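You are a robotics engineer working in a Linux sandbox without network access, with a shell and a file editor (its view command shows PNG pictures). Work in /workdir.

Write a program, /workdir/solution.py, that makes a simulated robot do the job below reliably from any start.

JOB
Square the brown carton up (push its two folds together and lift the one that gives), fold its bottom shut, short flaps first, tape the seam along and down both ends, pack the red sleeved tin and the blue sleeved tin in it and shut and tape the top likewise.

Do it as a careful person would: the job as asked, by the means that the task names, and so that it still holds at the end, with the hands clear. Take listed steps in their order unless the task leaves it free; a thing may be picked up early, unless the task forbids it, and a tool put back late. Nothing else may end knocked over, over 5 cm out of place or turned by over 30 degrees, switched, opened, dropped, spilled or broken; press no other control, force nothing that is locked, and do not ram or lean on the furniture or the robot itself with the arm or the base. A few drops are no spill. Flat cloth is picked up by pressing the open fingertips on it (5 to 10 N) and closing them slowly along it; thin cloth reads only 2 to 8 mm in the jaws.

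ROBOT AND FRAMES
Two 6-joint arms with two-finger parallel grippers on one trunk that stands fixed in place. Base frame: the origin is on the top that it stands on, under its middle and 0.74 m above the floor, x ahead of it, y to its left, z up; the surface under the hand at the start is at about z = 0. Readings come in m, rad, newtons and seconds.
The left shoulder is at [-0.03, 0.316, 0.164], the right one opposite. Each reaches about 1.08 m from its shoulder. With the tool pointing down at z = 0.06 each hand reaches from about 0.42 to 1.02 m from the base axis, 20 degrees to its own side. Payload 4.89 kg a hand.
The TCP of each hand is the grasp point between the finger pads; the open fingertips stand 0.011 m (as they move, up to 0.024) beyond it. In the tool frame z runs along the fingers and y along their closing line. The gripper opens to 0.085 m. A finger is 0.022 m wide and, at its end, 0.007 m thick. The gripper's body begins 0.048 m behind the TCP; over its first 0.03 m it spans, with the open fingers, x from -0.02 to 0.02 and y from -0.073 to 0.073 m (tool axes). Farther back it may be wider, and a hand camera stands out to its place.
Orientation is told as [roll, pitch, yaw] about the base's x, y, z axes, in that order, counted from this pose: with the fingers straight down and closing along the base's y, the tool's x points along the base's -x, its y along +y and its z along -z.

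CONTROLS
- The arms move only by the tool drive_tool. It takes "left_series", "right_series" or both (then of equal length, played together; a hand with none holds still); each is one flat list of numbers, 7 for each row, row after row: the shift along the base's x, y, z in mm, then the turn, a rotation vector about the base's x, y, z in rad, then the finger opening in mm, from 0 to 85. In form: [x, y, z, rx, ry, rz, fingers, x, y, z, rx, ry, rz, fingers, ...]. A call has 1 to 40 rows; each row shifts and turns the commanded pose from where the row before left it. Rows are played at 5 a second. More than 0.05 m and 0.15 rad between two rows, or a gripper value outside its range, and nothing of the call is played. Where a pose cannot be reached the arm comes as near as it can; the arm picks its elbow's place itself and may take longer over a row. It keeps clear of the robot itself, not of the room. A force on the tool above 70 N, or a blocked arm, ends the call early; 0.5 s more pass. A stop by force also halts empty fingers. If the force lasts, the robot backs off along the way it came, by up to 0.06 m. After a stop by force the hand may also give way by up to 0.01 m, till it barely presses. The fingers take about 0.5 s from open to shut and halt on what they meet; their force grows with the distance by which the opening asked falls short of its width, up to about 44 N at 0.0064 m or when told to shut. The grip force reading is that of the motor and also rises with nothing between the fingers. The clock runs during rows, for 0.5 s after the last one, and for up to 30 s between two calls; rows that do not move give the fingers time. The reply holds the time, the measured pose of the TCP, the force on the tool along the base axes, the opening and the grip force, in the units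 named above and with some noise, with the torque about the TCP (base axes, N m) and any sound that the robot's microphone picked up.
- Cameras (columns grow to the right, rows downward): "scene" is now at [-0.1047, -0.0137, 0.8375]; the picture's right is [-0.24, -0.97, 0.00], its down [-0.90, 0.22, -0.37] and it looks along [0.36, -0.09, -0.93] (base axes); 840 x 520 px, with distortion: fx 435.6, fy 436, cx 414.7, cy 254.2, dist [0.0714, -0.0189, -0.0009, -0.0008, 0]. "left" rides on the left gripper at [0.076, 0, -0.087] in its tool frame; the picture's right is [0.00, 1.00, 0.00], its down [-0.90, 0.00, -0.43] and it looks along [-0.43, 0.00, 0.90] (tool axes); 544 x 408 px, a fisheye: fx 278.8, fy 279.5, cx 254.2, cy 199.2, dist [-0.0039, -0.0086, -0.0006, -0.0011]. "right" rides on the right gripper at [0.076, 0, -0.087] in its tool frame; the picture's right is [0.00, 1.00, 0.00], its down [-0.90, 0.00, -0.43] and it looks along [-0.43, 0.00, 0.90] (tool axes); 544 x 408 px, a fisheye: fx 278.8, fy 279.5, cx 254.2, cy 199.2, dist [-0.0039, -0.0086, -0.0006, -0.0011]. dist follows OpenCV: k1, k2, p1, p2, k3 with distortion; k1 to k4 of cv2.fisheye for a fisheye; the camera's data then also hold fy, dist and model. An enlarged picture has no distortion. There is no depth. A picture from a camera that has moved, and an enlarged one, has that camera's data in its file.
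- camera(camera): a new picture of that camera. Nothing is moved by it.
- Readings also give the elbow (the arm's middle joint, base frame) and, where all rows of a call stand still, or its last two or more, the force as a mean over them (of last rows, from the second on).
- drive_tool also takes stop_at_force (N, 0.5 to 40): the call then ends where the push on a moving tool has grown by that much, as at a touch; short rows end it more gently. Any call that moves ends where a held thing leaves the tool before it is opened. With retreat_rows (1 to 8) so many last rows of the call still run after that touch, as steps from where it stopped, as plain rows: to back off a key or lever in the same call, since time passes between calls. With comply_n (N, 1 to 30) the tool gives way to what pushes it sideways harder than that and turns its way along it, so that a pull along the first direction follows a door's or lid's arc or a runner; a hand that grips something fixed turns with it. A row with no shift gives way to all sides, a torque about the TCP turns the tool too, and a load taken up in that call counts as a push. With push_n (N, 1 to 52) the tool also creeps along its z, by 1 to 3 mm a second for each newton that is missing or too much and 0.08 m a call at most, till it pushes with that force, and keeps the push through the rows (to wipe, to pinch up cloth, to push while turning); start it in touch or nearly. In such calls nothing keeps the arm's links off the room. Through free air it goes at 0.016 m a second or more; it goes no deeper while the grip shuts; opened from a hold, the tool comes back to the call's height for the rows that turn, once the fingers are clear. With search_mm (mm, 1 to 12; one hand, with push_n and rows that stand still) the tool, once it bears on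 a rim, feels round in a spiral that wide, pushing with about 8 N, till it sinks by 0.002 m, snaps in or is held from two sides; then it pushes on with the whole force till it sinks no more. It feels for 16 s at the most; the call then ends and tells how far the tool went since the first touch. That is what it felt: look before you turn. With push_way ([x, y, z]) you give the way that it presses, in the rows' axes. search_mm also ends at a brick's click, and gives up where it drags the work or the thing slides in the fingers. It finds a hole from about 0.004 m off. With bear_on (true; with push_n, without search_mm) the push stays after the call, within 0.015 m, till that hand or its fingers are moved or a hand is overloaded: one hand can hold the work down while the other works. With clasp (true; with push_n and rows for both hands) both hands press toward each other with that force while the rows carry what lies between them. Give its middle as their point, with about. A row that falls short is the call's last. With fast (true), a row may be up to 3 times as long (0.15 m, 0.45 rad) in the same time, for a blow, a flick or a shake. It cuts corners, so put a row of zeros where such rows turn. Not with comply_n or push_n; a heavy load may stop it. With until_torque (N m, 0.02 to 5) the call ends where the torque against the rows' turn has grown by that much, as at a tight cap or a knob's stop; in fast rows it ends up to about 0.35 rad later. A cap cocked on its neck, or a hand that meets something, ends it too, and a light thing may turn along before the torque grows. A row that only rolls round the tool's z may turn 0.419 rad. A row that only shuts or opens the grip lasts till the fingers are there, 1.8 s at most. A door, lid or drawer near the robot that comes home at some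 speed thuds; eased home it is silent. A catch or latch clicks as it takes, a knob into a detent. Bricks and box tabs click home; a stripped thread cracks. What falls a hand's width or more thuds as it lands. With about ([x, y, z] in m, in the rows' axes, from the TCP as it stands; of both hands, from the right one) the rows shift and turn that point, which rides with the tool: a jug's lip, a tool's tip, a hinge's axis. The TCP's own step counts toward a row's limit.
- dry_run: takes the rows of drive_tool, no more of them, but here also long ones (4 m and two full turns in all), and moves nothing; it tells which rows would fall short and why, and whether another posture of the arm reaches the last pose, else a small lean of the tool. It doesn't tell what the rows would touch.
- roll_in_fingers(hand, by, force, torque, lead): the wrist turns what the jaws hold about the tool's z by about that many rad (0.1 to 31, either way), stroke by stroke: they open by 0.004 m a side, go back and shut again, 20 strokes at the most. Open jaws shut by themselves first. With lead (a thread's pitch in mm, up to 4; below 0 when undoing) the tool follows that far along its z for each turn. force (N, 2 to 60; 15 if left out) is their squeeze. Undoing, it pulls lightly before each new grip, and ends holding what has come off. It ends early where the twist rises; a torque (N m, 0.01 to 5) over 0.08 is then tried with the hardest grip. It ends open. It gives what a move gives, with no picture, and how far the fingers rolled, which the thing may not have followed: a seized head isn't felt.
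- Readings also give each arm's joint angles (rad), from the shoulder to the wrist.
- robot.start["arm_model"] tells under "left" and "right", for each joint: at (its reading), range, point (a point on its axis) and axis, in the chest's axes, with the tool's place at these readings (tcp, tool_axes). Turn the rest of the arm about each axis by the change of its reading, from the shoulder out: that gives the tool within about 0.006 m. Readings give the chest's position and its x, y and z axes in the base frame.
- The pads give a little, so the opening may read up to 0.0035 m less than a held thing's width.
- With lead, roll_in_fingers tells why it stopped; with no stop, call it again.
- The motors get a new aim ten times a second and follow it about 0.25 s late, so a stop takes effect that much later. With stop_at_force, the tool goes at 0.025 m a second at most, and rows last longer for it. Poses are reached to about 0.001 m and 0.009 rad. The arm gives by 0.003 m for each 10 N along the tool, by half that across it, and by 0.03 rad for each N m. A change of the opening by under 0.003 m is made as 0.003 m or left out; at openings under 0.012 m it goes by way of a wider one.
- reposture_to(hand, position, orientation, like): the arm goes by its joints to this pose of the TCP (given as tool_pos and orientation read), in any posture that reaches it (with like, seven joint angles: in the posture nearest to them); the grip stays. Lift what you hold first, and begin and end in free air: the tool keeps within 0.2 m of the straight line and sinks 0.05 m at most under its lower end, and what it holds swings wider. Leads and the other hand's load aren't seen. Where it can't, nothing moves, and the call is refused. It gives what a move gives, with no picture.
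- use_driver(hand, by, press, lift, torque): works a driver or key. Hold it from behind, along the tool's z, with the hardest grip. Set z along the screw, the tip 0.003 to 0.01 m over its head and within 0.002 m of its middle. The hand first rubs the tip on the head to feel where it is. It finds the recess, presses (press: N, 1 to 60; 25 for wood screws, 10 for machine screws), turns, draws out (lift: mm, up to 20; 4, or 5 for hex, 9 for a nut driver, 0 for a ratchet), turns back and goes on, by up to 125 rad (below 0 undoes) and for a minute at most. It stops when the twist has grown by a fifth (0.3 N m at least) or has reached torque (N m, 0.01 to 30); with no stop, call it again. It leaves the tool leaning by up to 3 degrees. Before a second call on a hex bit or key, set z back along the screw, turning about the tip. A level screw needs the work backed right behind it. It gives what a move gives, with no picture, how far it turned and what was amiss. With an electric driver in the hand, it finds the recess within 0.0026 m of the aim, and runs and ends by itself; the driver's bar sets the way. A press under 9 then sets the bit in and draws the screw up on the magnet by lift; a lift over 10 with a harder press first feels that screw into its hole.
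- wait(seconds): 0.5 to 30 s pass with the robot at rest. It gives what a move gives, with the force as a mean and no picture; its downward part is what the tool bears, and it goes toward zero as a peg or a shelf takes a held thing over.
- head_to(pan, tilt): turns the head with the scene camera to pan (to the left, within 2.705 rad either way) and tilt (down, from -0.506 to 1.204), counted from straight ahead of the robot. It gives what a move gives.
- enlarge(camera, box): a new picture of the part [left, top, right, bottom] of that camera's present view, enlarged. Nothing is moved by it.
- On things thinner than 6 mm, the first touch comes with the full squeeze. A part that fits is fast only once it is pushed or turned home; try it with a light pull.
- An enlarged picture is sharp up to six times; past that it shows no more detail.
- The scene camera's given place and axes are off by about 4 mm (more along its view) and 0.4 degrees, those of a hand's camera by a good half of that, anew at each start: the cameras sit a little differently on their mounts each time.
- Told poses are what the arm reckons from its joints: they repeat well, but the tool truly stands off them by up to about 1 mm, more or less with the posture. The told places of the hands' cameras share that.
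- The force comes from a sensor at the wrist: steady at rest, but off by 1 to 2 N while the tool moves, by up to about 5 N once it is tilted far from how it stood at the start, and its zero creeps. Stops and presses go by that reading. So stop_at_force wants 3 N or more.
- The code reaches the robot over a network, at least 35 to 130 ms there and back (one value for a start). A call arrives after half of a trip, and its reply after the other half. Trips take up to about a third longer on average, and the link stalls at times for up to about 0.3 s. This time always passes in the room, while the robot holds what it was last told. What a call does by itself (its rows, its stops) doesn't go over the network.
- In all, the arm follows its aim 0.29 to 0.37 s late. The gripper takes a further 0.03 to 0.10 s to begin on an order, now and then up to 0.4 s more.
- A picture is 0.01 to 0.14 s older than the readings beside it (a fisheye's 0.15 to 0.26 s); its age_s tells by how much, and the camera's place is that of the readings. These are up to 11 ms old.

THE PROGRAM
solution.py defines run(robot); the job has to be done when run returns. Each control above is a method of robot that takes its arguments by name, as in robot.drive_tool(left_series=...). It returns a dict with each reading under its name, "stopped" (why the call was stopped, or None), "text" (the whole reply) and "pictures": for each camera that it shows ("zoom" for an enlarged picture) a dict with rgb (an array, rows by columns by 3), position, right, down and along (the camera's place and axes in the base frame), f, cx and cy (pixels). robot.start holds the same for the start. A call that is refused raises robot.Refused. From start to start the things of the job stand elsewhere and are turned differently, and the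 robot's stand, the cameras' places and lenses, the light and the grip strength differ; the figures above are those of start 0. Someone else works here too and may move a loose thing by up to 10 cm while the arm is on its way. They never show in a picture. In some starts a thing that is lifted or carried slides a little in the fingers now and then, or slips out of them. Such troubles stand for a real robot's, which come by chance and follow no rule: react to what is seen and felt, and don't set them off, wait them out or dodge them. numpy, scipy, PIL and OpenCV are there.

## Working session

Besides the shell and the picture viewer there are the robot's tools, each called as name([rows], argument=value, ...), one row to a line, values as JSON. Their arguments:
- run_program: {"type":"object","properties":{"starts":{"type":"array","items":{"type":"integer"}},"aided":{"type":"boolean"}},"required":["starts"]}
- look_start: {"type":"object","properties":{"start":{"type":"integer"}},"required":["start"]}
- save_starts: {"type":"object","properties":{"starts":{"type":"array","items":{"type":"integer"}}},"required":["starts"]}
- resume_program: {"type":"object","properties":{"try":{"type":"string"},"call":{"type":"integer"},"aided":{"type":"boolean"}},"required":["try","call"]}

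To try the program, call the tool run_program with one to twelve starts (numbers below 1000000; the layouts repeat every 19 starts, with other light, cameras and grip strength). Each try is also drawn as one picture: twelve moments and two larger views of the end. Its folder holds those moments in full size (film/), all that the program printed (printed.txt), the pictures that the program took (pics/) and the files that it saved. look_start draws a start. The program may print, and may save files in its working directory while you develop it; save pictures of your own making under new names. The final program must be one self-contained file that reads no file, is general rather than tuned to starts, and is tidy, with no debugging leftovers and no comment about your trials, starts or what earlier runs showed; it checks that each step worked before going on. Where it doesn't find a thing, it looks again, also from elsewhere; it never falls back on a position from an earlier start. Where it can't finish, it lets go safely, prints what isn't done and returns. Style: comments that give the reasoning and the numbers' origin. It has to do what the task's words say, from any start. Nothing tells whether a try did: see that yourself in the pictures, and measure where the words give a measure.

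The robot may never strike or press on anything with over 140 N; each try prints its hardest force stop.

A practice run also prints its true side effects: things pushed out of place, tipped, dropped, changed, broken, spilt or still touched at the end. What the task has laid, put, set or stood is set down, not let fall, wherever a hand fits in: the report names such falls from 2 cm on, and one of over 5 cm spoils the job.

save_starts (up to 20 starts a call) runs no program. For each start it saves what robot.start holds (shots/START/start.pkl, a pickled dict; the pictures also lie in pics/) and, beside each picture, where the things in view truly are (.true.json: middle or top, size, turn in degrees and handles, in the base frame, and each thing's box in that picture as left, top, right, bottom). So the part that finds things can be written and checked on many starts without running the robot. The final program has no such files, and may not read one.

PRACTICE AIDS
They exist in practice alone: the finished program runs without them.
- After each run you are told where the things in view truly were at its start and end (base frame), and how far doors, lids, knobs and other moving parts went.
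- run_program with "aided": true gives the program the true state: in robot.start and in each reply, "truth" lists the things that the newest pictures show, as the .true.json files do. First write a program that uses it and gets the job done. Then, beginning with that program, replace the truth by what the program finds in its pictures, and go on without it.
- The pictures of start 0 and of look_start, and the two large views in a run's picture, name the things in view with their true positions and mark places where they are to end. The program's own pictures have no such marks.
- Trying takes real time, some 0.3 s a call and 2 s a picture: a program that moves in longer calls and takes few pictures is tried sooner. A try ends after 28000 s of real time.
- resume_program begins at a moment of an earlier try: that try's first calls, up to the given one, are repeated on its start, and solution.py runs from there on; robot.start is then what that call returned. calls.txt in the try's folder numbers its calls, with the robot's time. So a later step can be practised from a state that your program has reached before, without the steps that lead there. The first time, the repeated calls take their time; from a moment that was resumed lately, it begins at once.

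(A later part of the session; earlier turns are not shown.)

```bash
cd /workdir && diff <(cat dev/xlib.py) solution.py; cat dev/mk.sh; cat dev/mock.py; cat dev/mont.py; cat runs/014_start1/calls.txt | cut -c1-200
```

```text
201a202,213
> def run(robot):
>     b=Bot(robot); A=np.array; H=T([-0.045,-0.018,0.032],frame(-Z,X))
>     P=lambda x,z,phi: gunpose(A([x,0.09,z]),-X,rad(phi))@H
>     b.go(right=P(0.39,0.03,20)); b.wait(); b.rep('ready',['right'])
>     b.go(left=[b.by('left',Z*0.1),look(A([0.44,0.24,0.15]),A([0.34,0.09,0.02]))],gl=85)
>     b.go(right=P(0.39,0.0,20),stop_at_force=3); b.rep('touch',['right']); print(ap(b.pose('right')@inv(H),ROLLER))
>     z=ap(b.cmd['right']@inv(H),ROLLER)[2]-0.002
>     b.go(right=P(0.39,z,20)); b.rep('press',['right'])
>     b.zoom(A([0.39,0.09,0.03]),0.06,'left')
>     for x in(0.38,0.36,0.33,0.30):
>         b.go(right=P(x,z,20),step=0.006); b.rep('x%d'%(x*1000),['right'])
>     b.zoom(A([0.35,0.09,0.03]),0.08,'left'); b.zoom(A([0.35,0.09,0.03]),0.12); b.carton()
#!/bin/bash
# usage: mk.sh < experiment body ; builds solution.py from xlib + body
( cat /workdir/dev/xlib.py; cat ) > /workdir/solution.py
python3 -m py_compile /workdir/solution.py
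# kinematic dry check of solution.py: mock.py START [leftq rightq]
import sys,pickle,json,importlib.util,numpy as np
sys.path.insert(0,'/workdir/dev'); from xlib import *
import xlib
class Mock:
    class Refused(Exception): pass
    def __init__(s,k):
        d=pickle.load(open(f'/workdir/shots/{k}/start.pkl','rb')); s.d=d; s.n=0
        s.truth=sum([json.load(open(f'/workdir/shots/{k}/pics/000_{c}.true.json'))['things'] for c in('scene','left','right')],[])
        s.q={h:qof(d,h) for h in('left','right')}; s.M={h:fk(h,s.q[h]) for h in s.q}; s.op={h:85 for h in s.q}; s.start=s.reply()
    def reply(s):
        r=dict(s.d); r['text']=''; r['truth']=s.truth; r['pictures']=dict(r['pictures'],zoom=r['pictures']['scene'])
        for h in s.q: r[h+'_tool_pos']=list(s.M[h][:3,3]); r[h+'_orientation']=rpy(s.M[h]); r[h+'_joint angles']=q7(s.q[h]); r[h+'_grip_width']=s.op[h]/1000
        return r
    def drive_tool(s,left_series=None,right_series=None,**kw):
        s.n+=1; ser={h:np.reshape(v,(-1,7)) for h,v in(('left',left_series),('right',right_series)) if v is not None}; worst={h:(9,'') for h in ser}; sing={}
        for i in range(len(list(ser.values())[0])):
            for h,v in ser.items():
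                s.M[h]=T(s.M[h][:3,3]+v[i,:3]/1000,Rot.from_rotvec(v[i,3:6]).as_matrix()@s.M[h][:3,:3]); s.op[h]=v[i,6]
                q=ik(h,s.M[h],np.sign(s.q[h][4])); c=clear(h,q,s.q['left' if h=='right' else 'right'],s.op[h]/1000)
                if q is not None:
                    if np.abs(q-s.q[h]).max()>0.8: c=min(c,(-0.4,'jump%d'%np.abs(q-s.q[h]).argmax()))
                    s.q[h]=q
                if c<worst[h][:2]: worst[h]=c+(i,)
        for h in ser:
            if worst[h][0]<0.003: print('!! line',[f.lineno for f in __import__('traceback').extract_stack() if f.name=='run'][-1]-OFF,h,worst[h],np.round(s.q[h],2),file=sys.stderr)
        return s.reply()
    def reposture_to(s,hand,position,orientation,like):
        s.q[hand]=np.array(like[:2]+like[3:]); s.M[hand]=fk(hand,s.q[hand]); c=clear(hand,s.q[hand])
        if c[0]<0.003: print('!! rep',hand,c,file=sys.stderr)
        return s.reply()
    def __getattr__(s,n): return lambda **k: s.reply()
OFF=len(open('/workdir/dev/xlib.py').read().split('\n'))-1
sp=importlib.util.spec_from_file_location('sol','/workdir/solution.py'); m=importlib.util.module_from_spec(sp); sp.loader.exec_module(m)
M=Mock(int(sys.argv[1]))
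if len(sys.argv)>2:
    for h,a in zip(('left','right'),sys.argv[2:4]): M.q[h]=np.array(eval(a)); M.M[h]=fk(h,M.q[h])
    M.start=M.reply()
import io,contextlib
with contextlib.redirect_stdout(io.StringIO()): m.run(M)
print('mock done',M.n,'calls; q',{h:np.round(q,3).tolist() for h,q in M.q.items()})
import sys,glob,cv2,numpy as np
# mont.py RUN cols width [numbers...]  -> v/a.png
run=sorted(glob.glob('/workdir/runs/%s*'%sys.argv[1]))[-1] if sys.argv[1]!='last' else sorted(glob.glob('/workdir/runs/*'))[-1]
cols=int(sys.argv[2]);W=int(sys.argv[3])
fs=[f for f in sorted(glob.glob(run+'/pics/*.png')) if not f.split('/')[-1].startswith('000')]
sel=sys.argv[4:]
if sel:
    if sel[0].isalpha(): fs=[f for f in fs if sel[0] in f.split('/')[-1]]; sel=sel[1:]
    if sel and ':' in sel[0]: fs=eval('fs[%s]'%sel[0])
    elif sel: fs=[f for f in fs if int(f.split('/')[-1].split('_')[0]) in map(int,sel)]
ims=[]
for f in fs:
    im=cv2.imread(f); im=cv2.resize(im,(W,int(im.shape[0]*W/im.shape[1])),interpolation=cv2.INTER_AREA)
    cv2.putText(im,f.split('/')[-1][:-4],(4,16),0,0.5,(0,255,255),1); ims.append(im)
rows=[]
for i in range(0,len(ims),cols):
    r=ims[i:i+cols];H=max(x.shape[0] for x in r)
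    r=[cv2.copyMakeBorder(x,0,H-x.shape[0],0,0,0) for x in r]+[np.zeros((H,W,3),np.uint8)]*(cols-len(r))
    rows.append(np.hstack(r))
cv2.imwrite('/workdir/v/a.png',np.vstack(rows)); print(run,len(ims))
1 1.2 s head_to
2 4.6 s drive_tool
3 9.0 s reposture_to
4 10.4 s drive_tool
5 12.0 s drive_tool
6 13.6 s drive_tool
7 14.9 s drive_tool
8 16.0 s wait
9 17.4 s drive_tool
10 18.4 s drive_tool
11 19.5 s wait
12 22.2 s drive_tool
13 22.3 s camera
14 22.4 s enlarge
15 33.0 s drive_tool
16 34.6 s drive_tool
17 34.7 s camera
18 34.8 s enlarge
19 36.4 s drive_tool
20 38.2 s drive_tool
21 40.4 s drive_tool
22 40.5 s camera
23 40.5 s enlarge
```

resume_program(try="014_start1", call=23, aided=true)

```text
start 1: the program ran to its end; ended at 56 s after 15 calls; force stops 0; side effects: order tape gun is still touched; order leaflet is still touched; picture: runs/015_start1/film.png
truly, at the start (base frame, m): brown carton middle [0.305, 0.1, 0.002], turned -83.0 degrees; red sleeved tin middle [0.218, 0.287, 0.021], turned -137.0 degrees; brown carton inside top [0.261, 0.095, 0.079], turned -83.0 degrees; blue sleeved tin middle [0.439, 0.297, 0.021], turned -126.0 degrees; leaflet middle [0.578, -0.007, 0.133], turned -95.0 degrees; flat strap middle [0.418, 0.75, 0.015], turned -90.0 degrees; flat strap middle [0.466, 0.75, 0.015], turned -90.0 degrees; brown carton left top flap middle [0.386, 0.135, 0.008], turned to 0.0 degrees (shut 90.0, open 0.0); brown carton front top flap middle [0.393, 0.111, 0.002], turned to 0.0 degrees (shut 90.0, open 0.0); brown carton back top flap middle [0.411, -0.038, 0.011], turned to 0.0 degrees (shut 90.0, open 0.0); leaflet middle [0.597, 0.75, 0.133], turned -90.0 degrees; brown carton left wall middle [0.302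, 0.125, 0.008], turned to 2.0 degrees (shut 90.0, open 0.0); brown carton back wall middle [0.323, -0.049, 0.011], turned to 178.0 degrees (shut 90.0, open 0.0); tack pin middle [0.324, 0.495, 0.025], turned -90.0 degrees; tack pin middle [0.281, 0.495, 0.025], turned -90.0 degrees; tack pin middle [0.238, 0.495, 0.025], turned -90.0 degrees
truly, at the end (base frame, m): brown carton middle [0.305, 0.1, 0.002], turned -83.0 degrees; red sleeved tin middle [0.218, 0.287, 0.021], turned -137.0 degrees; brown carton inside top [0.261, 0.095, 0.079], turned -83.0 degrees; blue sleeved tin middle [0.439, 0.297, 0.021], turned -126.0 degrees; red tape gun middle [0.299, 0.087, 0.174], turned -14.0 degrees; brown carton left top flap middle [0.386, 0.135, 0.008], turned to 0.3 degrees (shut 90.0, open 0.0); brown carton front top flap middle [0.393, 0.111, 0.002], turned to 0.0 degrees (shut 90.0, open 0.0); brown carton left wall middle [0.302, 0.125, 0.008], turned to 2.0 degrees (shut 90.0, open 0.0); brown carton back top flap middle [0.411, -0.038, 0.011], turned to 0.4 degrees (shut 90.0, open 0.0); brown carton left bottom flap middle [0.218, 0.115, 0.008], turned to 0.0 degrees (shut 90.0, open 0.0); brown carton front bottom flap middle [0.217, 0.089, 0.002], turned to 0.0 degrees (shut 90.0, open 0.0); leaflet middle [0.578, -0.009, 0.133], turned -95.0 degrees; brown carton back wall middle [0.323, -0.049, 0.011], turned to 178.0 degrees (shut 90.0, open 0.0); brown carton back bottom flap middle [0.235, -0.06, 0.011], turned to 0.0 degrees (shut 90.0, open 0.0); round pie tin middle [0.615, 0.305, 0.023], turned -90.0 degrees; end handle middle [0.425, 0.407, 0.009], turned -90.0 degrees
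truly, parts that move: brown carton left top flap turns from 90 (shut) to 0 (open) degrees: 0 at the start, 0 to 0.4 on the way, 0.3 at the end; brown carton front top flap turns from 90 (shut) to 0 (open) degrees: 0 at the start, 0 to 0 on the way, 0 at the end; brown carton back top flap turns from 90 (shut) to 0 (open) degrees: 0 at the start, 0 to 0.5 on the way, 0.4 at the end; brown carton left wall turns from 90 (shut) to 0 (open) degrees: 2 at the start, 2 to 2 on the way, 2 at the end; brown carton back wall turns from 90 (shut) to 0 (open) degrees: 178 at the start, 178 to 178 on the way, 178 at the end; brown carton back bottom flap turns from 90 (shut) to 0 (open) degrees: 0 at the start, 0 to 0 on the way, 0 at the end; brown carton left bottom flap turns from 90 (shut) to 0 (open) degrees: 0 at the start, 0 to 0 on the way, 0 at the end; brown carton front bottom flap turns from 90 (shut) to 0 (open) degrees: 0 at the start, 0 to 0 on the way, 0 at the end
ready t=43 |r p[356,87,215] F[1.6,-3.2,-5.1] M[0.05,0.2,0.26] w22.0
touch t=48 |r p[356,87,208] F[2.5,-2.6,-2.1] M[0.02,0.07,0.36] w22.0 STOP row 1 (right hand): force
[0.3905 0.0912 0.0219]
press t=49 |r p[356,87,207] F[0.9,-1.8,1.8] M[0.23,0.04,0.24] w22.0
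x380 t=50 |r p[347,87,207] F[2.9,-3.2,2.2] M[-0.01,-0.17,0.35] w22.0
x360 t=52 |r p[327,87,207] F[3.4,-2.8,2.5] M[0.06,-0.22,0.4] w22.0
x330 t=54 |r p[297,87,207] F[3.9,-2.8,3.2] M[0.03,-0.24,0.45] w22.0
x300 t=56 |r p[267,87,207] F[3.4,-3.1,3.4] M[-0.03,-0.23,0.4] w22.0
 left_top=0.3 left_wall=2.0 front_top=0.0 left_bottom=0.0 front_bottom=0.0 back_wall=178.0 back_bottom=0.0 back_top=0.4 {'centre': [0.305, 0.1, 0.002], 'size': [0.2, 0.101, 0.004], 'yaw': -83.0, 'tilt': 0}
```

```bash
cd /workdir && python3 dev/mont.py last 2 700 zoom -3: ; ls runs/015_start1/pics runs/015_start1/film
```

```text
/workdir/runs/015_start1 3
runs/015_start1/film:
00_0s.png
01_9s.png
02_15s.png
03_15s.png
04_22s.png
05_33s.png
06_38s.png
07_47s.png
08_52s.png
09_52s.png
10_56s.png
11_56s.png

runs/015_start1/pics:
029_zoom.json
029_zoom.png
036_left.json
036_left.png
037_zoom.json
037_zoom.png
043_left.json
043_left.png
044_zoom.json
044_zoom.png
045_scene.json
045_scene.png
046_zoom.json
046_zoom.png
```

View /workdir/v/a.png

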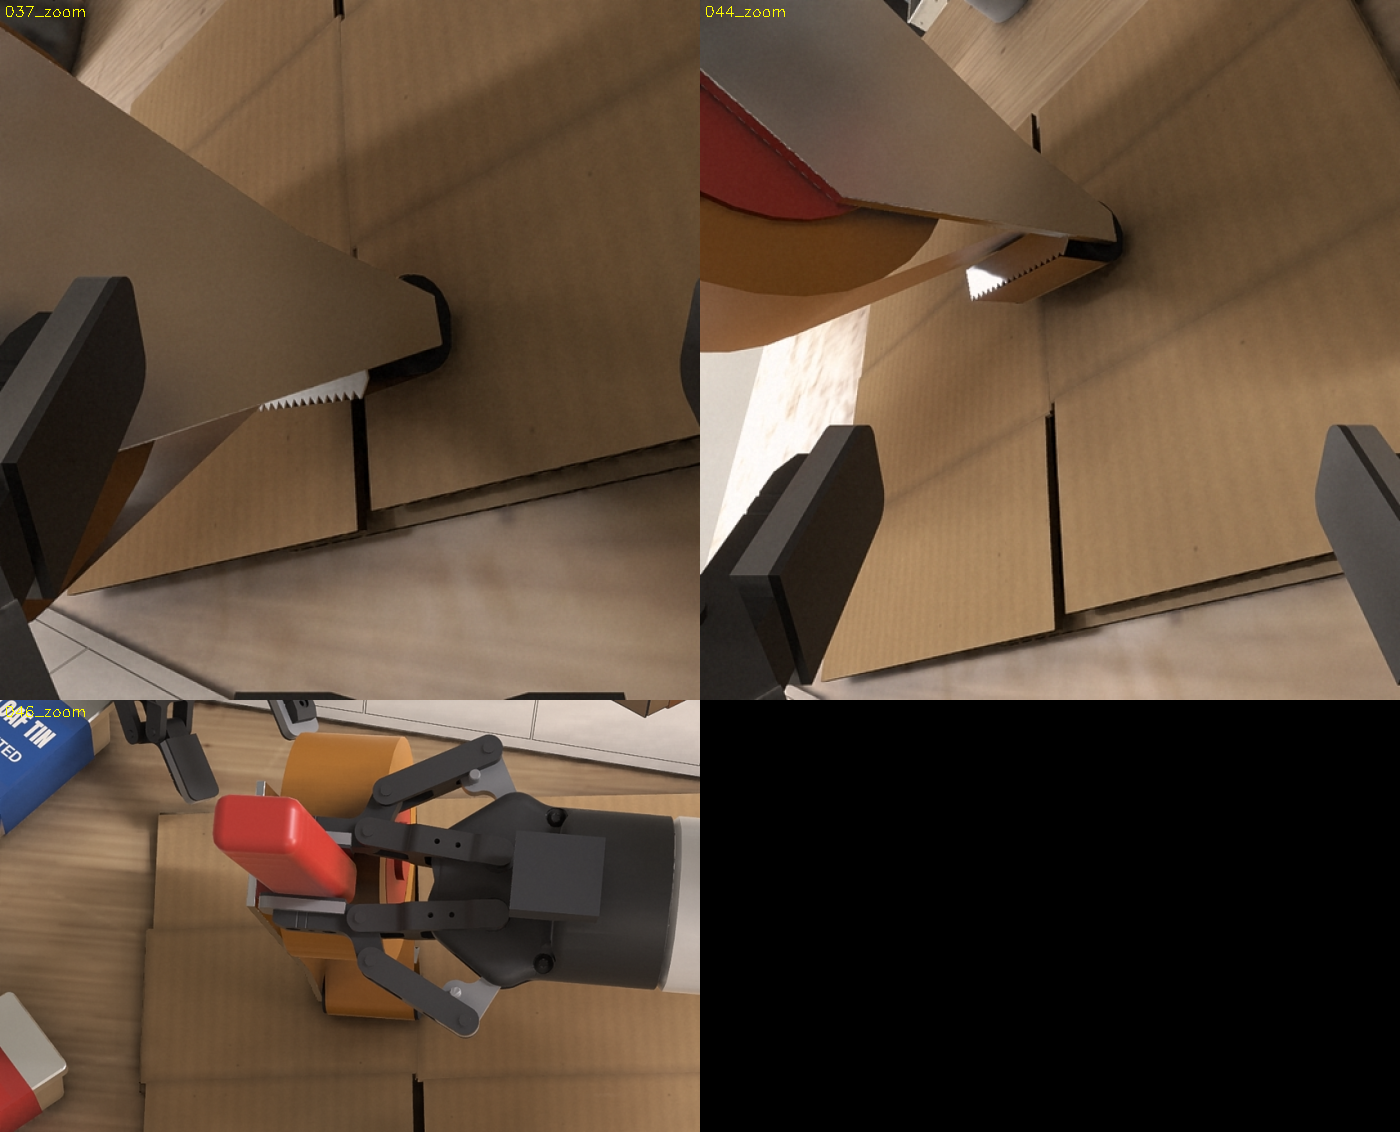

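View /workdir/runs/015_start1/film.png

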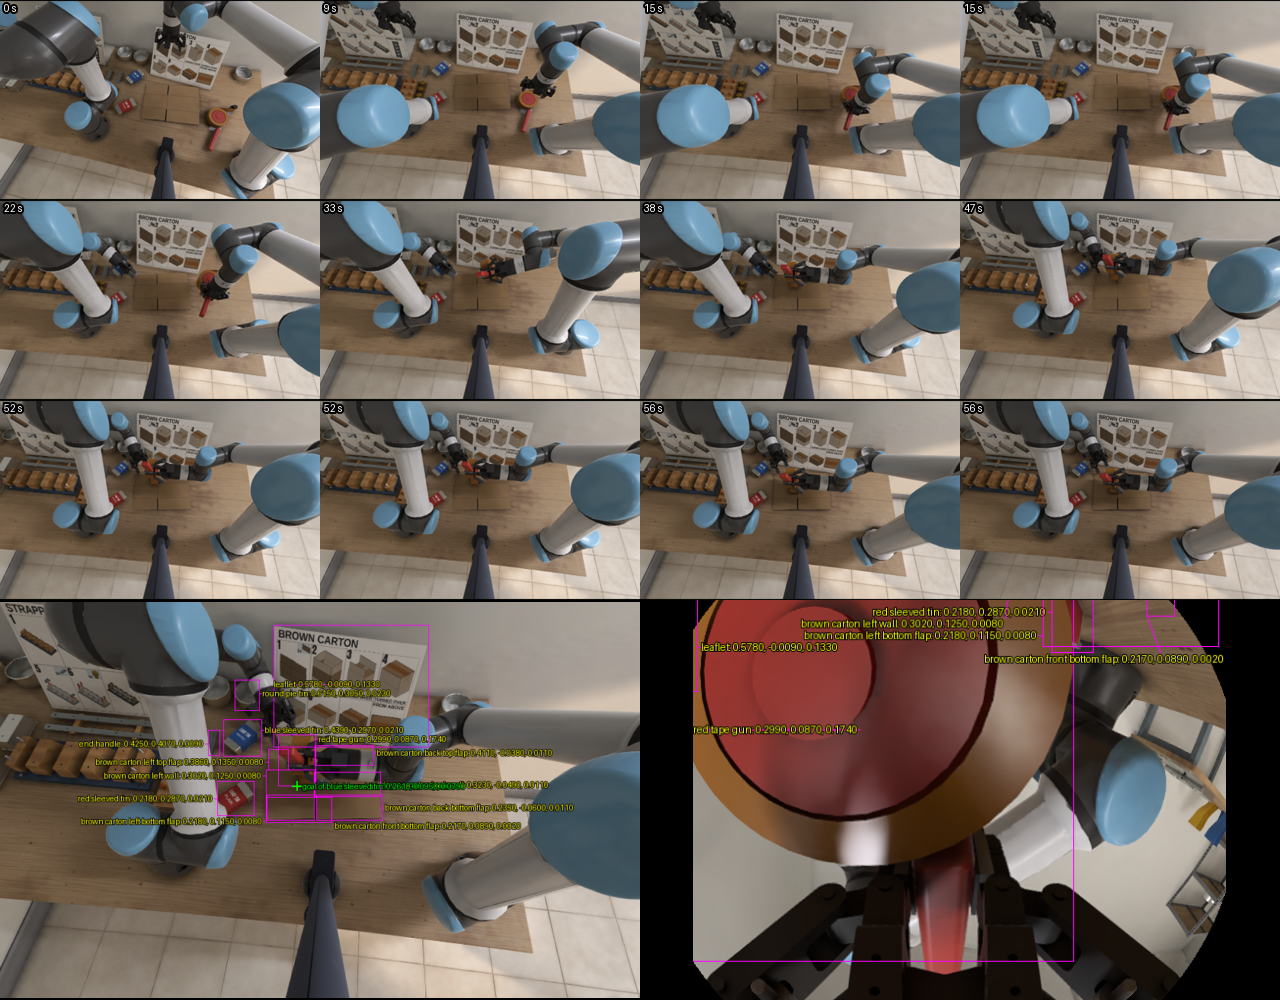

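View /workdir/runs/015_start1/pics/044_zoom.png

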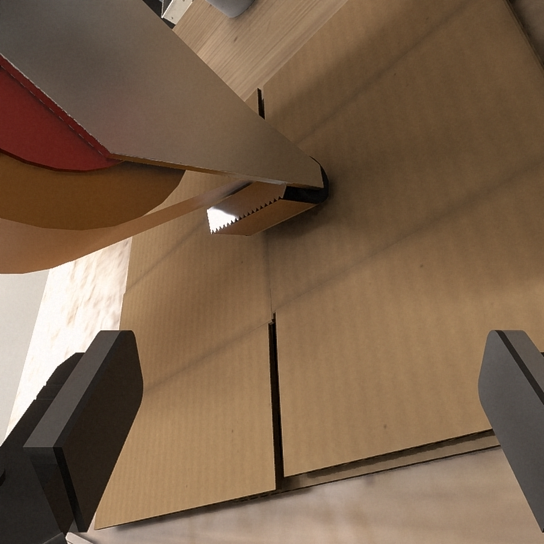

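```bash
cd /workdir && ls v runs/002_start1/pics runs/003_start10/pics; for r in runs/*; do echo $r $(ls $r/pics | grep -c zoom.png); done
```

```text
runs/002_start1/pics:
000_left.json
000_left.png
000_right.json
000_right.png
000_scene.json
000_scene.png
001_zoom.json
001_zoom.png
002_zoom.json
002_zoom.png
003_zoom.json
003_zoom.png
006_zoom.json
006_zoom.png
007_zoom.json
007_zoom.png
008_zoom.json
008_zoom.png
011_right.json
011_right.png

runs/003_start10/pics:
000_left.json
000_left.png
000_right.json
000_right.png
000_scene.json
000_scene.png
013_scene.json
013_scene.png
014_zoom.json
014_zoom.png
017_zoom.json
017_zoom.png
021_zoom.json
021_zoom.png
024_zoom.json
024_zoom.png

v:
a.png
m0.png
m1.png
m2.png
m3.png
runs/002_start1 6
runs/003_start10 4
runs/004_start10 4
runs/005_start10 2
runs/006_start10 1
runs/007_start1 1
runs/008_start1 2
runs/009_start1 8
runs/010_start1 6
runs/011_start1 2
runs/012_start1 0
runs/013_start1 4
runs/014_start1 3
runs/015_start1 4
```

```bash
cd /workdir && python3 dev/mont.py 002 2 800 zoom
```

```text
/workdir/runs/002_start1 6
```

View /workdir/v/a.png

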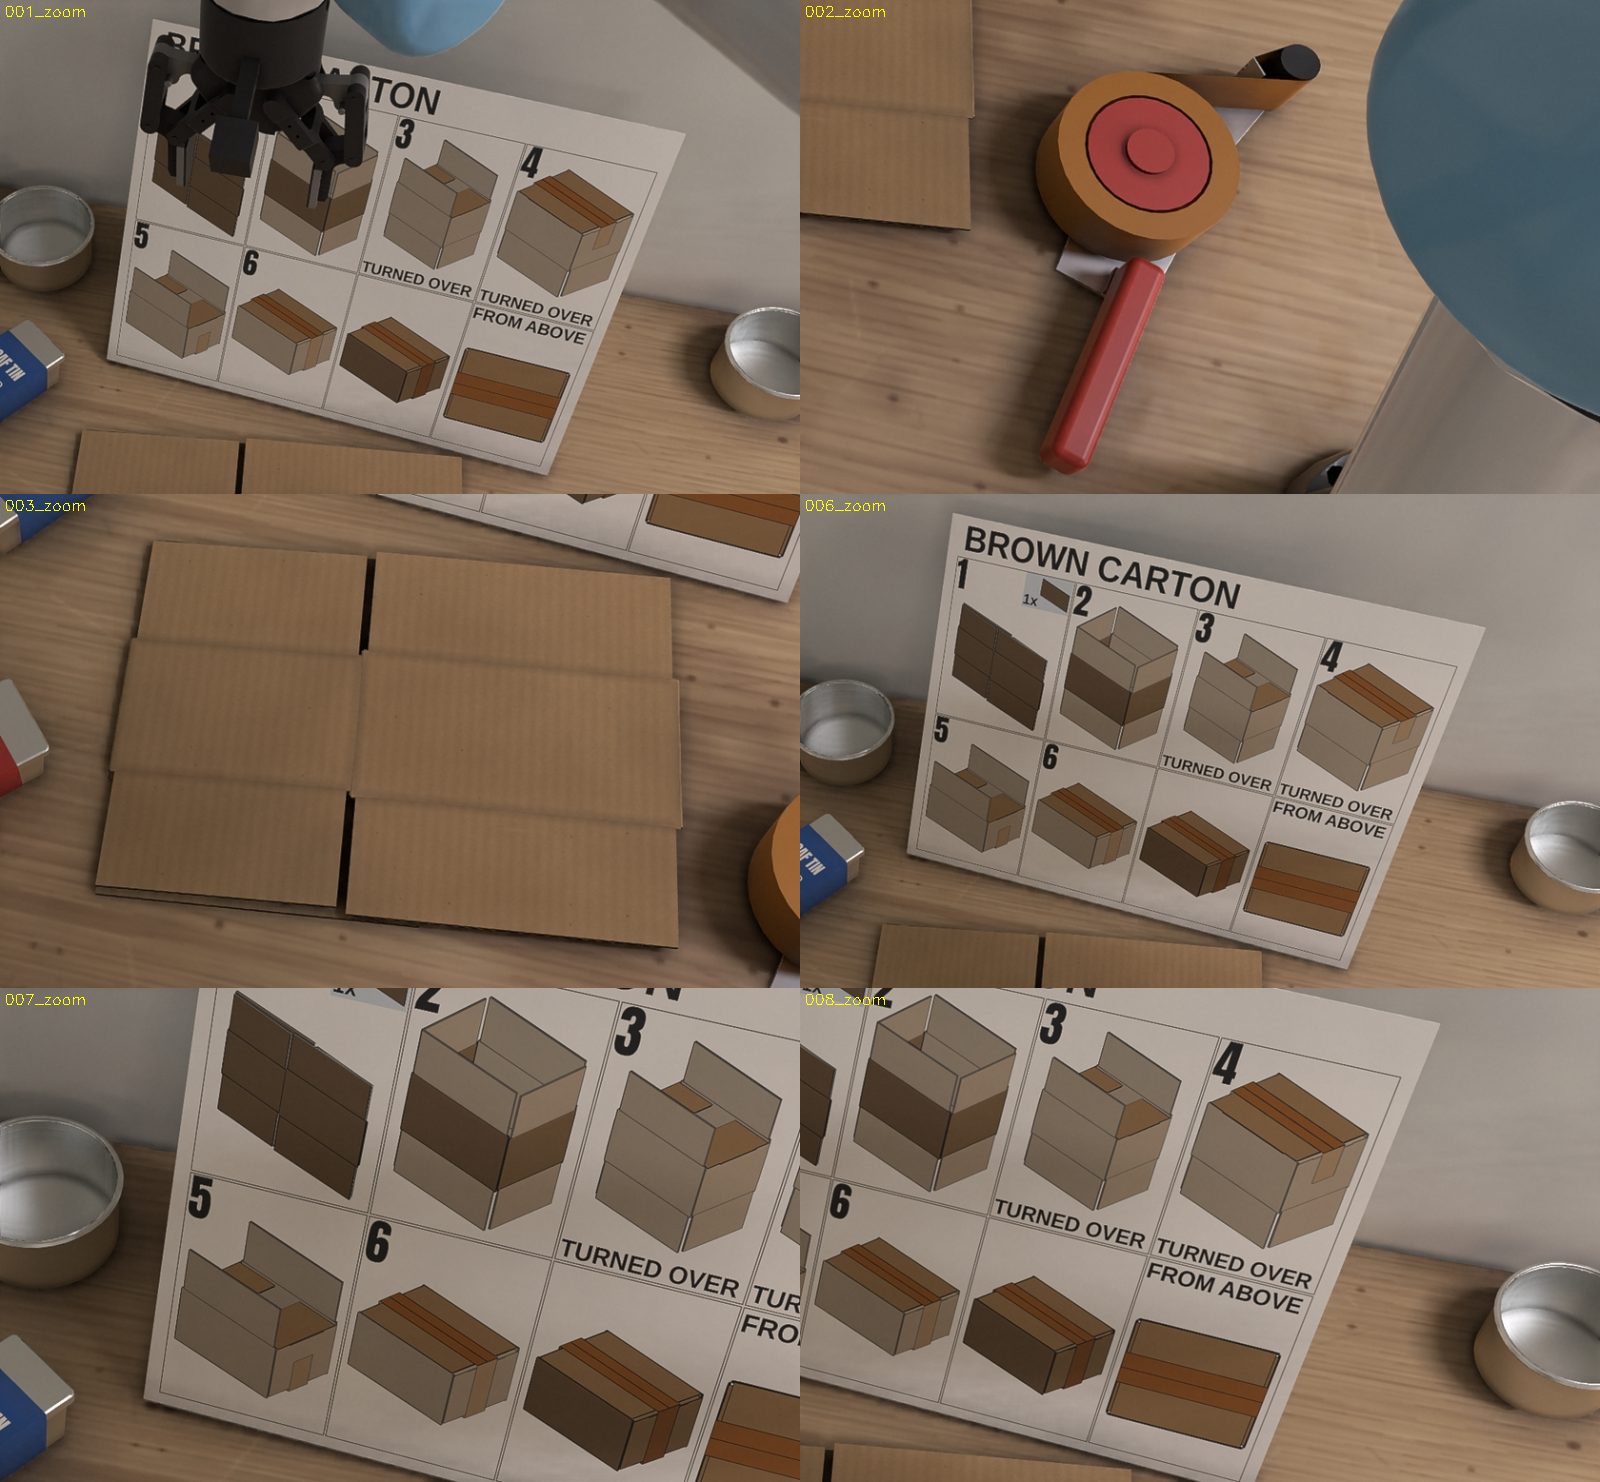

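```bash
cd /workdir && dev/mk.sh <<'E'
def run(robot):
    b=Bot(robot); A=np.array; H=T([-0.045,-0.018,0.032],frame(-Z,X))
    P=lambda x,y,z,phi: gunpose(A([x,y,z]),-X,rad(phi))@H
    b.go(left=[b.by('left',Z*0.1),look(A([0.3,0.3,0.22]),A([0.32,0.06,0.02]))],gl=85)
    for y,phi,dz,x0,x1 in((0.12,20,0.007,0.36,0.28),(0.06,45,0.004,0.36,0.28),(0.0,20,0.004,0.28,0.36),(0.0,-5,0.004,0.36,0.28)):
        b.go(right=[b.by('right',Z*0.02),P(x0,y,0.035,phi)]); b.wait(); b.rep('ready',['right'])
        b.go(right=P(x0,y,0.0,phi),stop_at_force=3)
        z=ap(b.cmd['right']@inv(H),ROLLER)[2]-dz; print('z',z+dz)
        b.go(right=P(x0,y,z,phi)); b.wait(1.5); b.rep('press',['right'])
        b.go(right=P((x0+x1)/2,y,z,phi),step=0.004); b.rep('mid',['right'])
        b.go(right=P(x1,y,z,phi),step=0.004); b.rep('end',['right'])
        b.go(right=b.by('right',Z*0.03),step=0.006); b.rep('lift',['right'])
        b.zoom(A([0.32,y,0.03]),0.09,'left')
    b.carton()
E
grep -h "joint angles" -r runs/014_start1/printed.txt | tail -2; python3 - <<'E'
import json,glob
print(open('/workdir/runs/014_start1/printed.txt').read()[-1500:])
E
```

```text
rep t=9 |r p[240,-233,182] F[0.5,0.3,-0.6] M[-0.05,0.08,0.01] w85.1
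[ 0.258 -0.08   2.082 -1.141 -1.567  0.572]
at t=12 |r p[181,-253,32] F[0.2,-0.2,0.0] M[-0.01,0.04,0.01] w45.1
grip t=14 |r p[181,-253,32] F[-0.3,0.4,0.2] M[-0.08,0.22,0.0] w22.0
lift t=16 |r p[180,-253,92] F[-0.2,-0.1,-5.0] M[0.0,0.26,-0.03] w22.0
REACH d as far as the arm can: row 3 (row 3: joint 4 at its end (1 is at the shoulder); short by 0.01 m and 0.0 rad)
REACH s far as the arm can: row 1 (row 1: joint 4 at its end (1 is at the shoulder); short by 0.009 m and 0.035 rad)
ready t=20 |r p[215,-210,188] F[-0.8,-0.6,-5.0] M[0.09,0.17,-0.02] w22.0
{'name': 'red tape gun', 'centre': [0.263, -0.208, 0.184], 'size': [0.307, 0.125, 0.058], 'yaw': -19.0, 'tilt': 4, 'foot_top_z': [0.146, 0.223], 'handles': [[0.169, -0.194, 0.187]]}
touch t=33 |r p[318,7,194] F[1.5,-1.6,-3.8] M[0.06,0.28,0.18] w22.0 STOP row 10 (right hand): force
[ 0.3896 -0.0468  0.0274]
press t=35 |r p[357,86,211] F[1.5,-3.3,-4.6] M[-0.01,0.2,0.2] w22.0
x370 t=36 |r p[337,87,211] F[2.1,-2.6,-4.2] M[-0.04,0.2,0.32] w22.0
x340 t=38 |r p[306,86,210] F[1.9,-2.9,-4.1] M[-0.02,0.19,0.29] w22.0
x300 t=40 |r p[267,86,211] F[2.0,-2.7,-4.5] M[-0.02,0.2,0.3] w22.0
 left_top=0.4 front_top=-0.0 back_top=0.5 left_wall=2.0 back_wall=178.0 back_bottom=0.0 left_bottom=0.0 front_bottom=0.0 {'centre': [0.305, 0.1, 0.002], 'size': [0.2, 0.101, 0.004], 'yaw': -83.0, 'tilt': 0}
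```

resume_program(try="014_start1", call=23, aided=true)

```text
start 1: the program ran to its end; ended at 102 s after 41 calls; force stops 0; side effects: order tape gun is still touched; picture: runs/016_start1/film.png
truly, at the start (base frame, m): brown carton middle [0.305, 0.1, 0.002], turned -83.0 degrees; red sleeved tin middle [0.218, 0.287, 0.021], turned -137.0 degrees; brown carton inside top [0.261, 0.095, 0.079], turned -83.0 degrees; blue sleeved tin middle [0.439, 0.297, 0.021], turned -126.0 degrees; leaflet middle [0.578, -0.007, 0.133], turned -95.0 degrees; flat strap middle [0.418, 0.75, 0.015], turned -90.0 degrees; flat strap middle [0.466, 0.75, 0.015], turned -90.0 degrees; brown carton left top flap middle [0.386, 0.135, 0.008], turned to 0.0 degrees (shut 90.0, open 0.0); brown carton front top flap middle [0.393, 0.111, 0.002], turned to 0.0 degrees (shut 90.0, open 0.0); brown carton back top flap middle [0.411, -0.038, 0.011], turned to 0.0 degrees (shut 90.0, open 0.0); leaflet middle [0.597, 0.75, 0.133], turned -90.0 degrees; brown carton left wall middle [0.302, 0.125, 0.008], turned to 2.0 degrees (shut 90.0, open 0.0); brown carton back wall middle [0.323, -0.049, 0.011], turned to 178.0 degrees (shut 90.0, open 0.0); tack pin middle [0.324, 0.495, 0.025], turned -90.0 degrees; tack pin middle [0.281, 0.495, 0.025], turned -90.0 degrees; tack pin middle [0.238, 0.495, 0.025], turned -90.0 degrees
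truly, at the end (base frame, m): brown carton middle [0.305, 0.1, 0.002], turned -83.0 degrees; red sleeved tin middle [0.218, 0.287, 0.021], turned -137.0 degrees; brown carton inside top [0.261, 0.095, 0.079], turned -83.0 degrees; blue sleeved tin middle [0.439, 0.297, 0.021], turned -126.0 degrees; red tape gun middle [0.342, -0.003, 0.187], turned -153.0 degrees; brown carton left top flap middle [0.386, 0.135, 0.008], turned to 0.2 degrees (shut 90.0, open 0.0); brown carton left wall middle [0.302, 0.125, 0.008], turned to 2.0 degrees (shut 90.0, open 0.0); brown carton front top flap middle [0.393, 0.111, 0.002], turned to 0.2 degrees (shut 90.0, open 0.0); brown carton left bottom flap middle [0.218, 0.115, 0.008], turned to 0.0 degrees (shut 90.0, open 0.0); thumb nut middle [0.324, 0.395, 0.018], turned -90.0 degrees; brown carton back wall middle [0.323, -0.049, 0.011], turned to 178.0 degrees (shut 90.0, open 0.0); brown carton front bottom flap middle [0.217, 0.089, 0.002], turned to 0.1 degrees (shut 90.0, open 0.0); thumb nut middle [0.281, 0.395, 0.018], turned -90.0 degrees; brown carton back top flap middle [0.411, -0.038, 0.011], turned to 0.3 degrees (shut 90.0, open 0.0); thumb nut middle [0.238, 0.395, 0.018], turned -90.0 degrees; brown carton back bottom flap middle [0.235, -0.06, 0.011], turned to 0.0 degrees (shut 90.0, open 0.0)
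truly, parts that move: brown carton left top flap turns from 90 (shut) to 0 (open) degrees: 0 at the start, 0 to 0.4 on the way, 0.2 at the end; brown carton front top flap turns from 90 (shut) to 0 (open) degrees: 0 at the start, 0 to 0.2 on the way, 0.2 at the end; brown carton back top flap turns from 90 (shut) to 0 (open) degrees: 0 at the start, 0 to 0.5 on the way, 0.3 at the end; brown carton left wall turns from 90 (shut) to 0 (open) degrees: 2 at the start, 2 to 2 on the way, 2 at the end; brown carton back wall turns from 90 (shut) to 0 (open) degrees: 178 at the start, 178 to 178 on the way, 178 at the end; brown carton left bottom flap turns from 90 (shut) to 0 (open) degrees: 0 at the start, 0 to 0 on the way, 0 at the end; brown carton front bottom flap turns from 90 (shut) to 0 (open) degrees: 0 at the start, 0 to 0.1 on the way, 0.1 at the end; brown carton back bottom flap turns from 90 (shut) to 0 (open) degrees: 0 at the start, 0 to 0 on the way, 0 at the end
ready t=45 |r p[326,117,220] F[1.3,-2.7,-4.4] M[-0.05,0.2,0.22] w22.0
z 0.021141947460256383
press t=50 |r p[327,118,206] F[0.1,-2.7,16.2] M[0.06,-0.18,0.33] w22.0
mid t=52 |r p[288,118,205] F[4.4,-2.3,11.7] M[0.18,-0.85,0.39] w22.0
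end t=55 |r p[248,118,205] F[3.7,-2.8,10.7] M[0.1,-0.76,0.31] w22.0
lift t=57 |r p[246,117,229] F[2.2,-2.9,-5.1] M[0.07,0.21,0.35] w22.0
ready t=60 |r p[251,58,189] F[2.1,-2.4,-4.4] M[-0.02,0.29,0.32] w22.0
z 0.023213735205362324
press t=65 |r p[252,58,175] F[1.7,-2.4,2.6] M[0.0,-0.43,0.28] w22.0
mid t=68 |r p[211,57,175] F[2.8,-2.2,2.6] M[-0.03,-0.59,0.32] w22.0
end t=70 |r p[172,57,175] F[3.5,-3.0,1.6] M[0.01,-0.52,0.43] w22.0
lift t=72 |r p[171,57,204] F[1.7,-2.6,-5.0] M[0.06,0.27,0.25] w22.0
ready t=75 |r p[246,-4,221] F[2.0,-2.6,-4.1] M[-0.07,0.2,0.3] w22.0
z 0.023368976742786346
press t=80 |r p[247,-2,208] F[1.1,-3.7,12.0] M[-0.15,-0.23,0.27] w22.0
mid t=82 |r p[286,-3,208] F[-0.4,-3.9,11.7] M[-0.29,-0.01,0.15] w22.0
end t=85 |r p[327,-3,208] F[-0.2,-2.7,9.2] M[-0.02,-0.09,0.16] w22.0
lift t=87 |r p[326,-3,235] F[1.8,-2.8,-5.1] M[0.07,0.21,0.27] w22.0
ready t=90 |r p[408,-3,217] F[1.0,-2.8,-3.8] M[-0.13,0.08,0.18] w22.0
z 0.025547384898781306
press t=95 |r p[409,-4,208] F[1.5,-2.1,7.9] M[0.08,0.83,0.31] w22.4
mid t=98 |r p[369,-4,207] F[1.4,-3.6,6.2] M[0.07,0.86,0.37] w22.4
end t=100 |r p[330,-4,207] F[3.7,-2.6,8.0] M[0.07,0.59,0.4] w22.4
lift t=102 |r p[329,-4,235] F[2.3,-2.6,-5.0] M[0.04,0.07,0.32] w22.4
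 left_top=0.2 left_wall=2.0 front_top=0.2 left_bottom=0.0 front_bottom=0.1 back_wall=178.0 back_bottom=0.0 back_top=0.3 {'centre': [0.305, 0.1, 0.002], 'size': [0.2, 0.101, 0.004], 'yaw': -83.0, 'tilt': 0}
```

```bash
cd /workdir && python3 dev/mont.py last 2 600 zoom -4:
```

```text
/workdir/runs/016_start1 4
```

View /workdir/v/a.png

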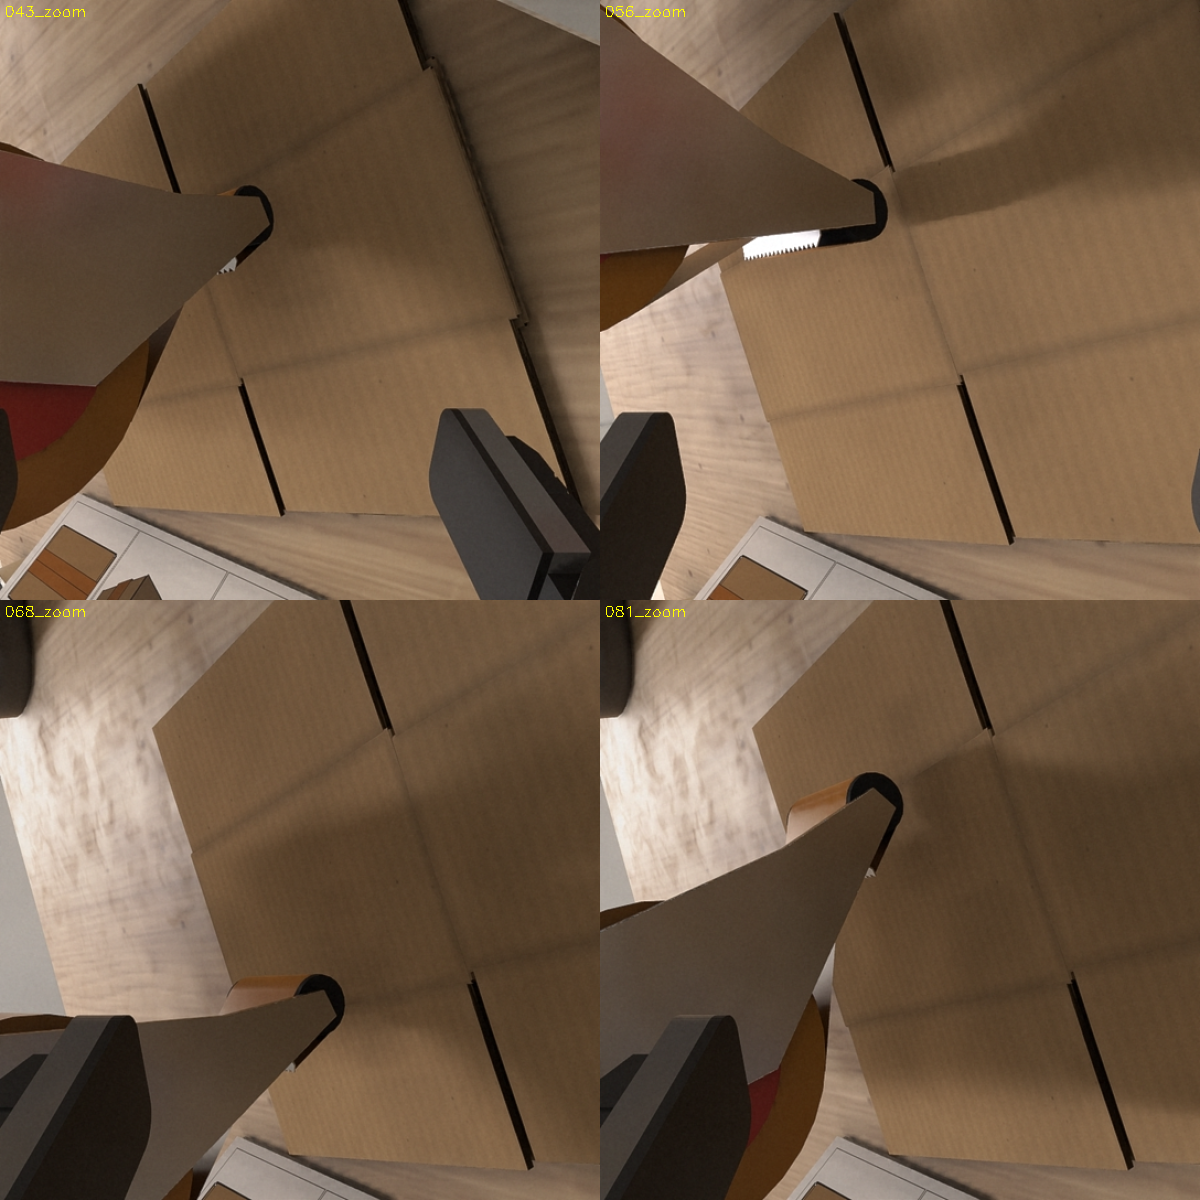

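```bash
cd /workdir
for r in 011 012 013; do echo == $r; tail -c 1800 runs/${r}_start1/printed.txt; tail -3 runs/${r}_start1/calls.txt; ls runs/${r}_start1; done
```

```text
== 011
11 18.5 s camera
12 20.1 s drive_tool
13 20.2 s camera
calls.txt
film
film.png
pics
printed.txt
solution.py
== 012
0.4084275098947378
right hand would fall short: row 34, 35, 36, 37, 38, 39, 40 (row 34: the arm would meet the robot's body; short by 0.012 m and 0.0 rad; no clear posture reaches the last pose from here; it does with the tool turned by [-0.419, 0.314, 0.017] rad about the base axes)
130 21.5 s dry_run
131 21.6 s dry_run
132 21.7 s dry_run
calls.txt
film
film.png
pics
printed.txt
probe1.pkl
solution.py
== 013
0.29, 0.0, 1.546, 1.833, 1.571, 0.742] ['left hand out of reach, approached as far as the arm can: row 5 (row 5: the arm would meet the other arm; short by 0.02 m and 0.0 rad)']
lift t=17 |l p[238,-168,227] F[-0.5,1.1,-0.3] M[-0.14,-0.07,-0.01] w0.0
{'name': 'red tape gun', 'centre': [0.229, -0.25, 0.029], 'size': [0.307, 0.125, 0.058], 'yaw': -18.0, 'tilt': 0, 'foot_top_z': [0.0, 0.058], 'handles': [[0.134, -0.238, 0.029]]}
SHORT left 0.14 0.0 [0.663, -0.079, 0.0, 1.571, 1.492, 1.569, 0.349] []
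SHORT left 0.14 0.0 [-0.171, -0.288, 0.0, 2.197, 0.351, 0.171, 0.363] []
ready t=25 |l p[330,89,341] F[-1.6,-1.3,-2.0] M[-0.32,-0.04,0.17] w0.0
{'name': 'red tape gun', 'centre': [0.229, -0.25, 0.029], 'size': [0.307, 0.125, 0.058], 'yaw': -18.0, 'tilt': 0, 'foot_top_z': [0.0, 0.058], 'handles': [[0.134, -0.238, 0.029]]}
SHORT left 0.14 0.0 [-0.171, -0.223, 0.0, 2.292, 0.506, 0.173, 0.358] []
touch t=33 |l p[330,89,291] F[-2.1,-0.8,-1.7] M[-0.27,-0.01,0.26] w0.0
[0.2962 0.086  0.1053]
SHORT left 0.14 0.0 [-0.171, -0.222, 0.0, 2.295, 0.515, 0.173, 0.361] []
press t=34 |l p[330,89,289] F[-1.8,-0.7,-1.5] M[-0.24,-0.02,0.2] w0.0
SHORT left 0.14 0.0 [-0.159, -0.164, 0.0, 2.251, 0.531, 0.162, 0.363] []
x260 t=35 |l p[350,89,289] F[-2.1,-1.0,-1.4] M[-0.23,-0.05,0.23] w0.0
SHORT left 0.14 0.0 [-0.143, -0.084, 0.0, 2.183, 0.545, 0.145, 0.365] []
x290 t=37 |l p[380,89,289] F[-2.3,-1.9,-1.4] M[-0.23,-0.03,0.26] w0.0
SHORT left 0.14 0.0 [-0.124, 0.016, 0.0, 2.087, 0.552, 0.127, 0.368] []
x330 t=39 |l p[420,88,289] F[-2.1,-1.6,-1.2] M[-0.2,-0.02,0.24] w0.0
 left_top=0.0 front_top=0.0 back_top=0.0 left_wall=2.0 back_wall=178.0 left_bottom=0.0 front_bottom=0.0 back_bottom=0.0 right_wall=2.0 right_bottom=-0.0 {'centre': [0.305, 0.1, 0.002], 'size': [0.2, 0.101, 0.004], 'yaw': -83.0, 'tilt': 0}
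22 39.4 s drive_tool
23 39.5 s camera
24 39.5 s enlarge
calls.txt
film
film.png
pics
printed.txt
solution.py
```

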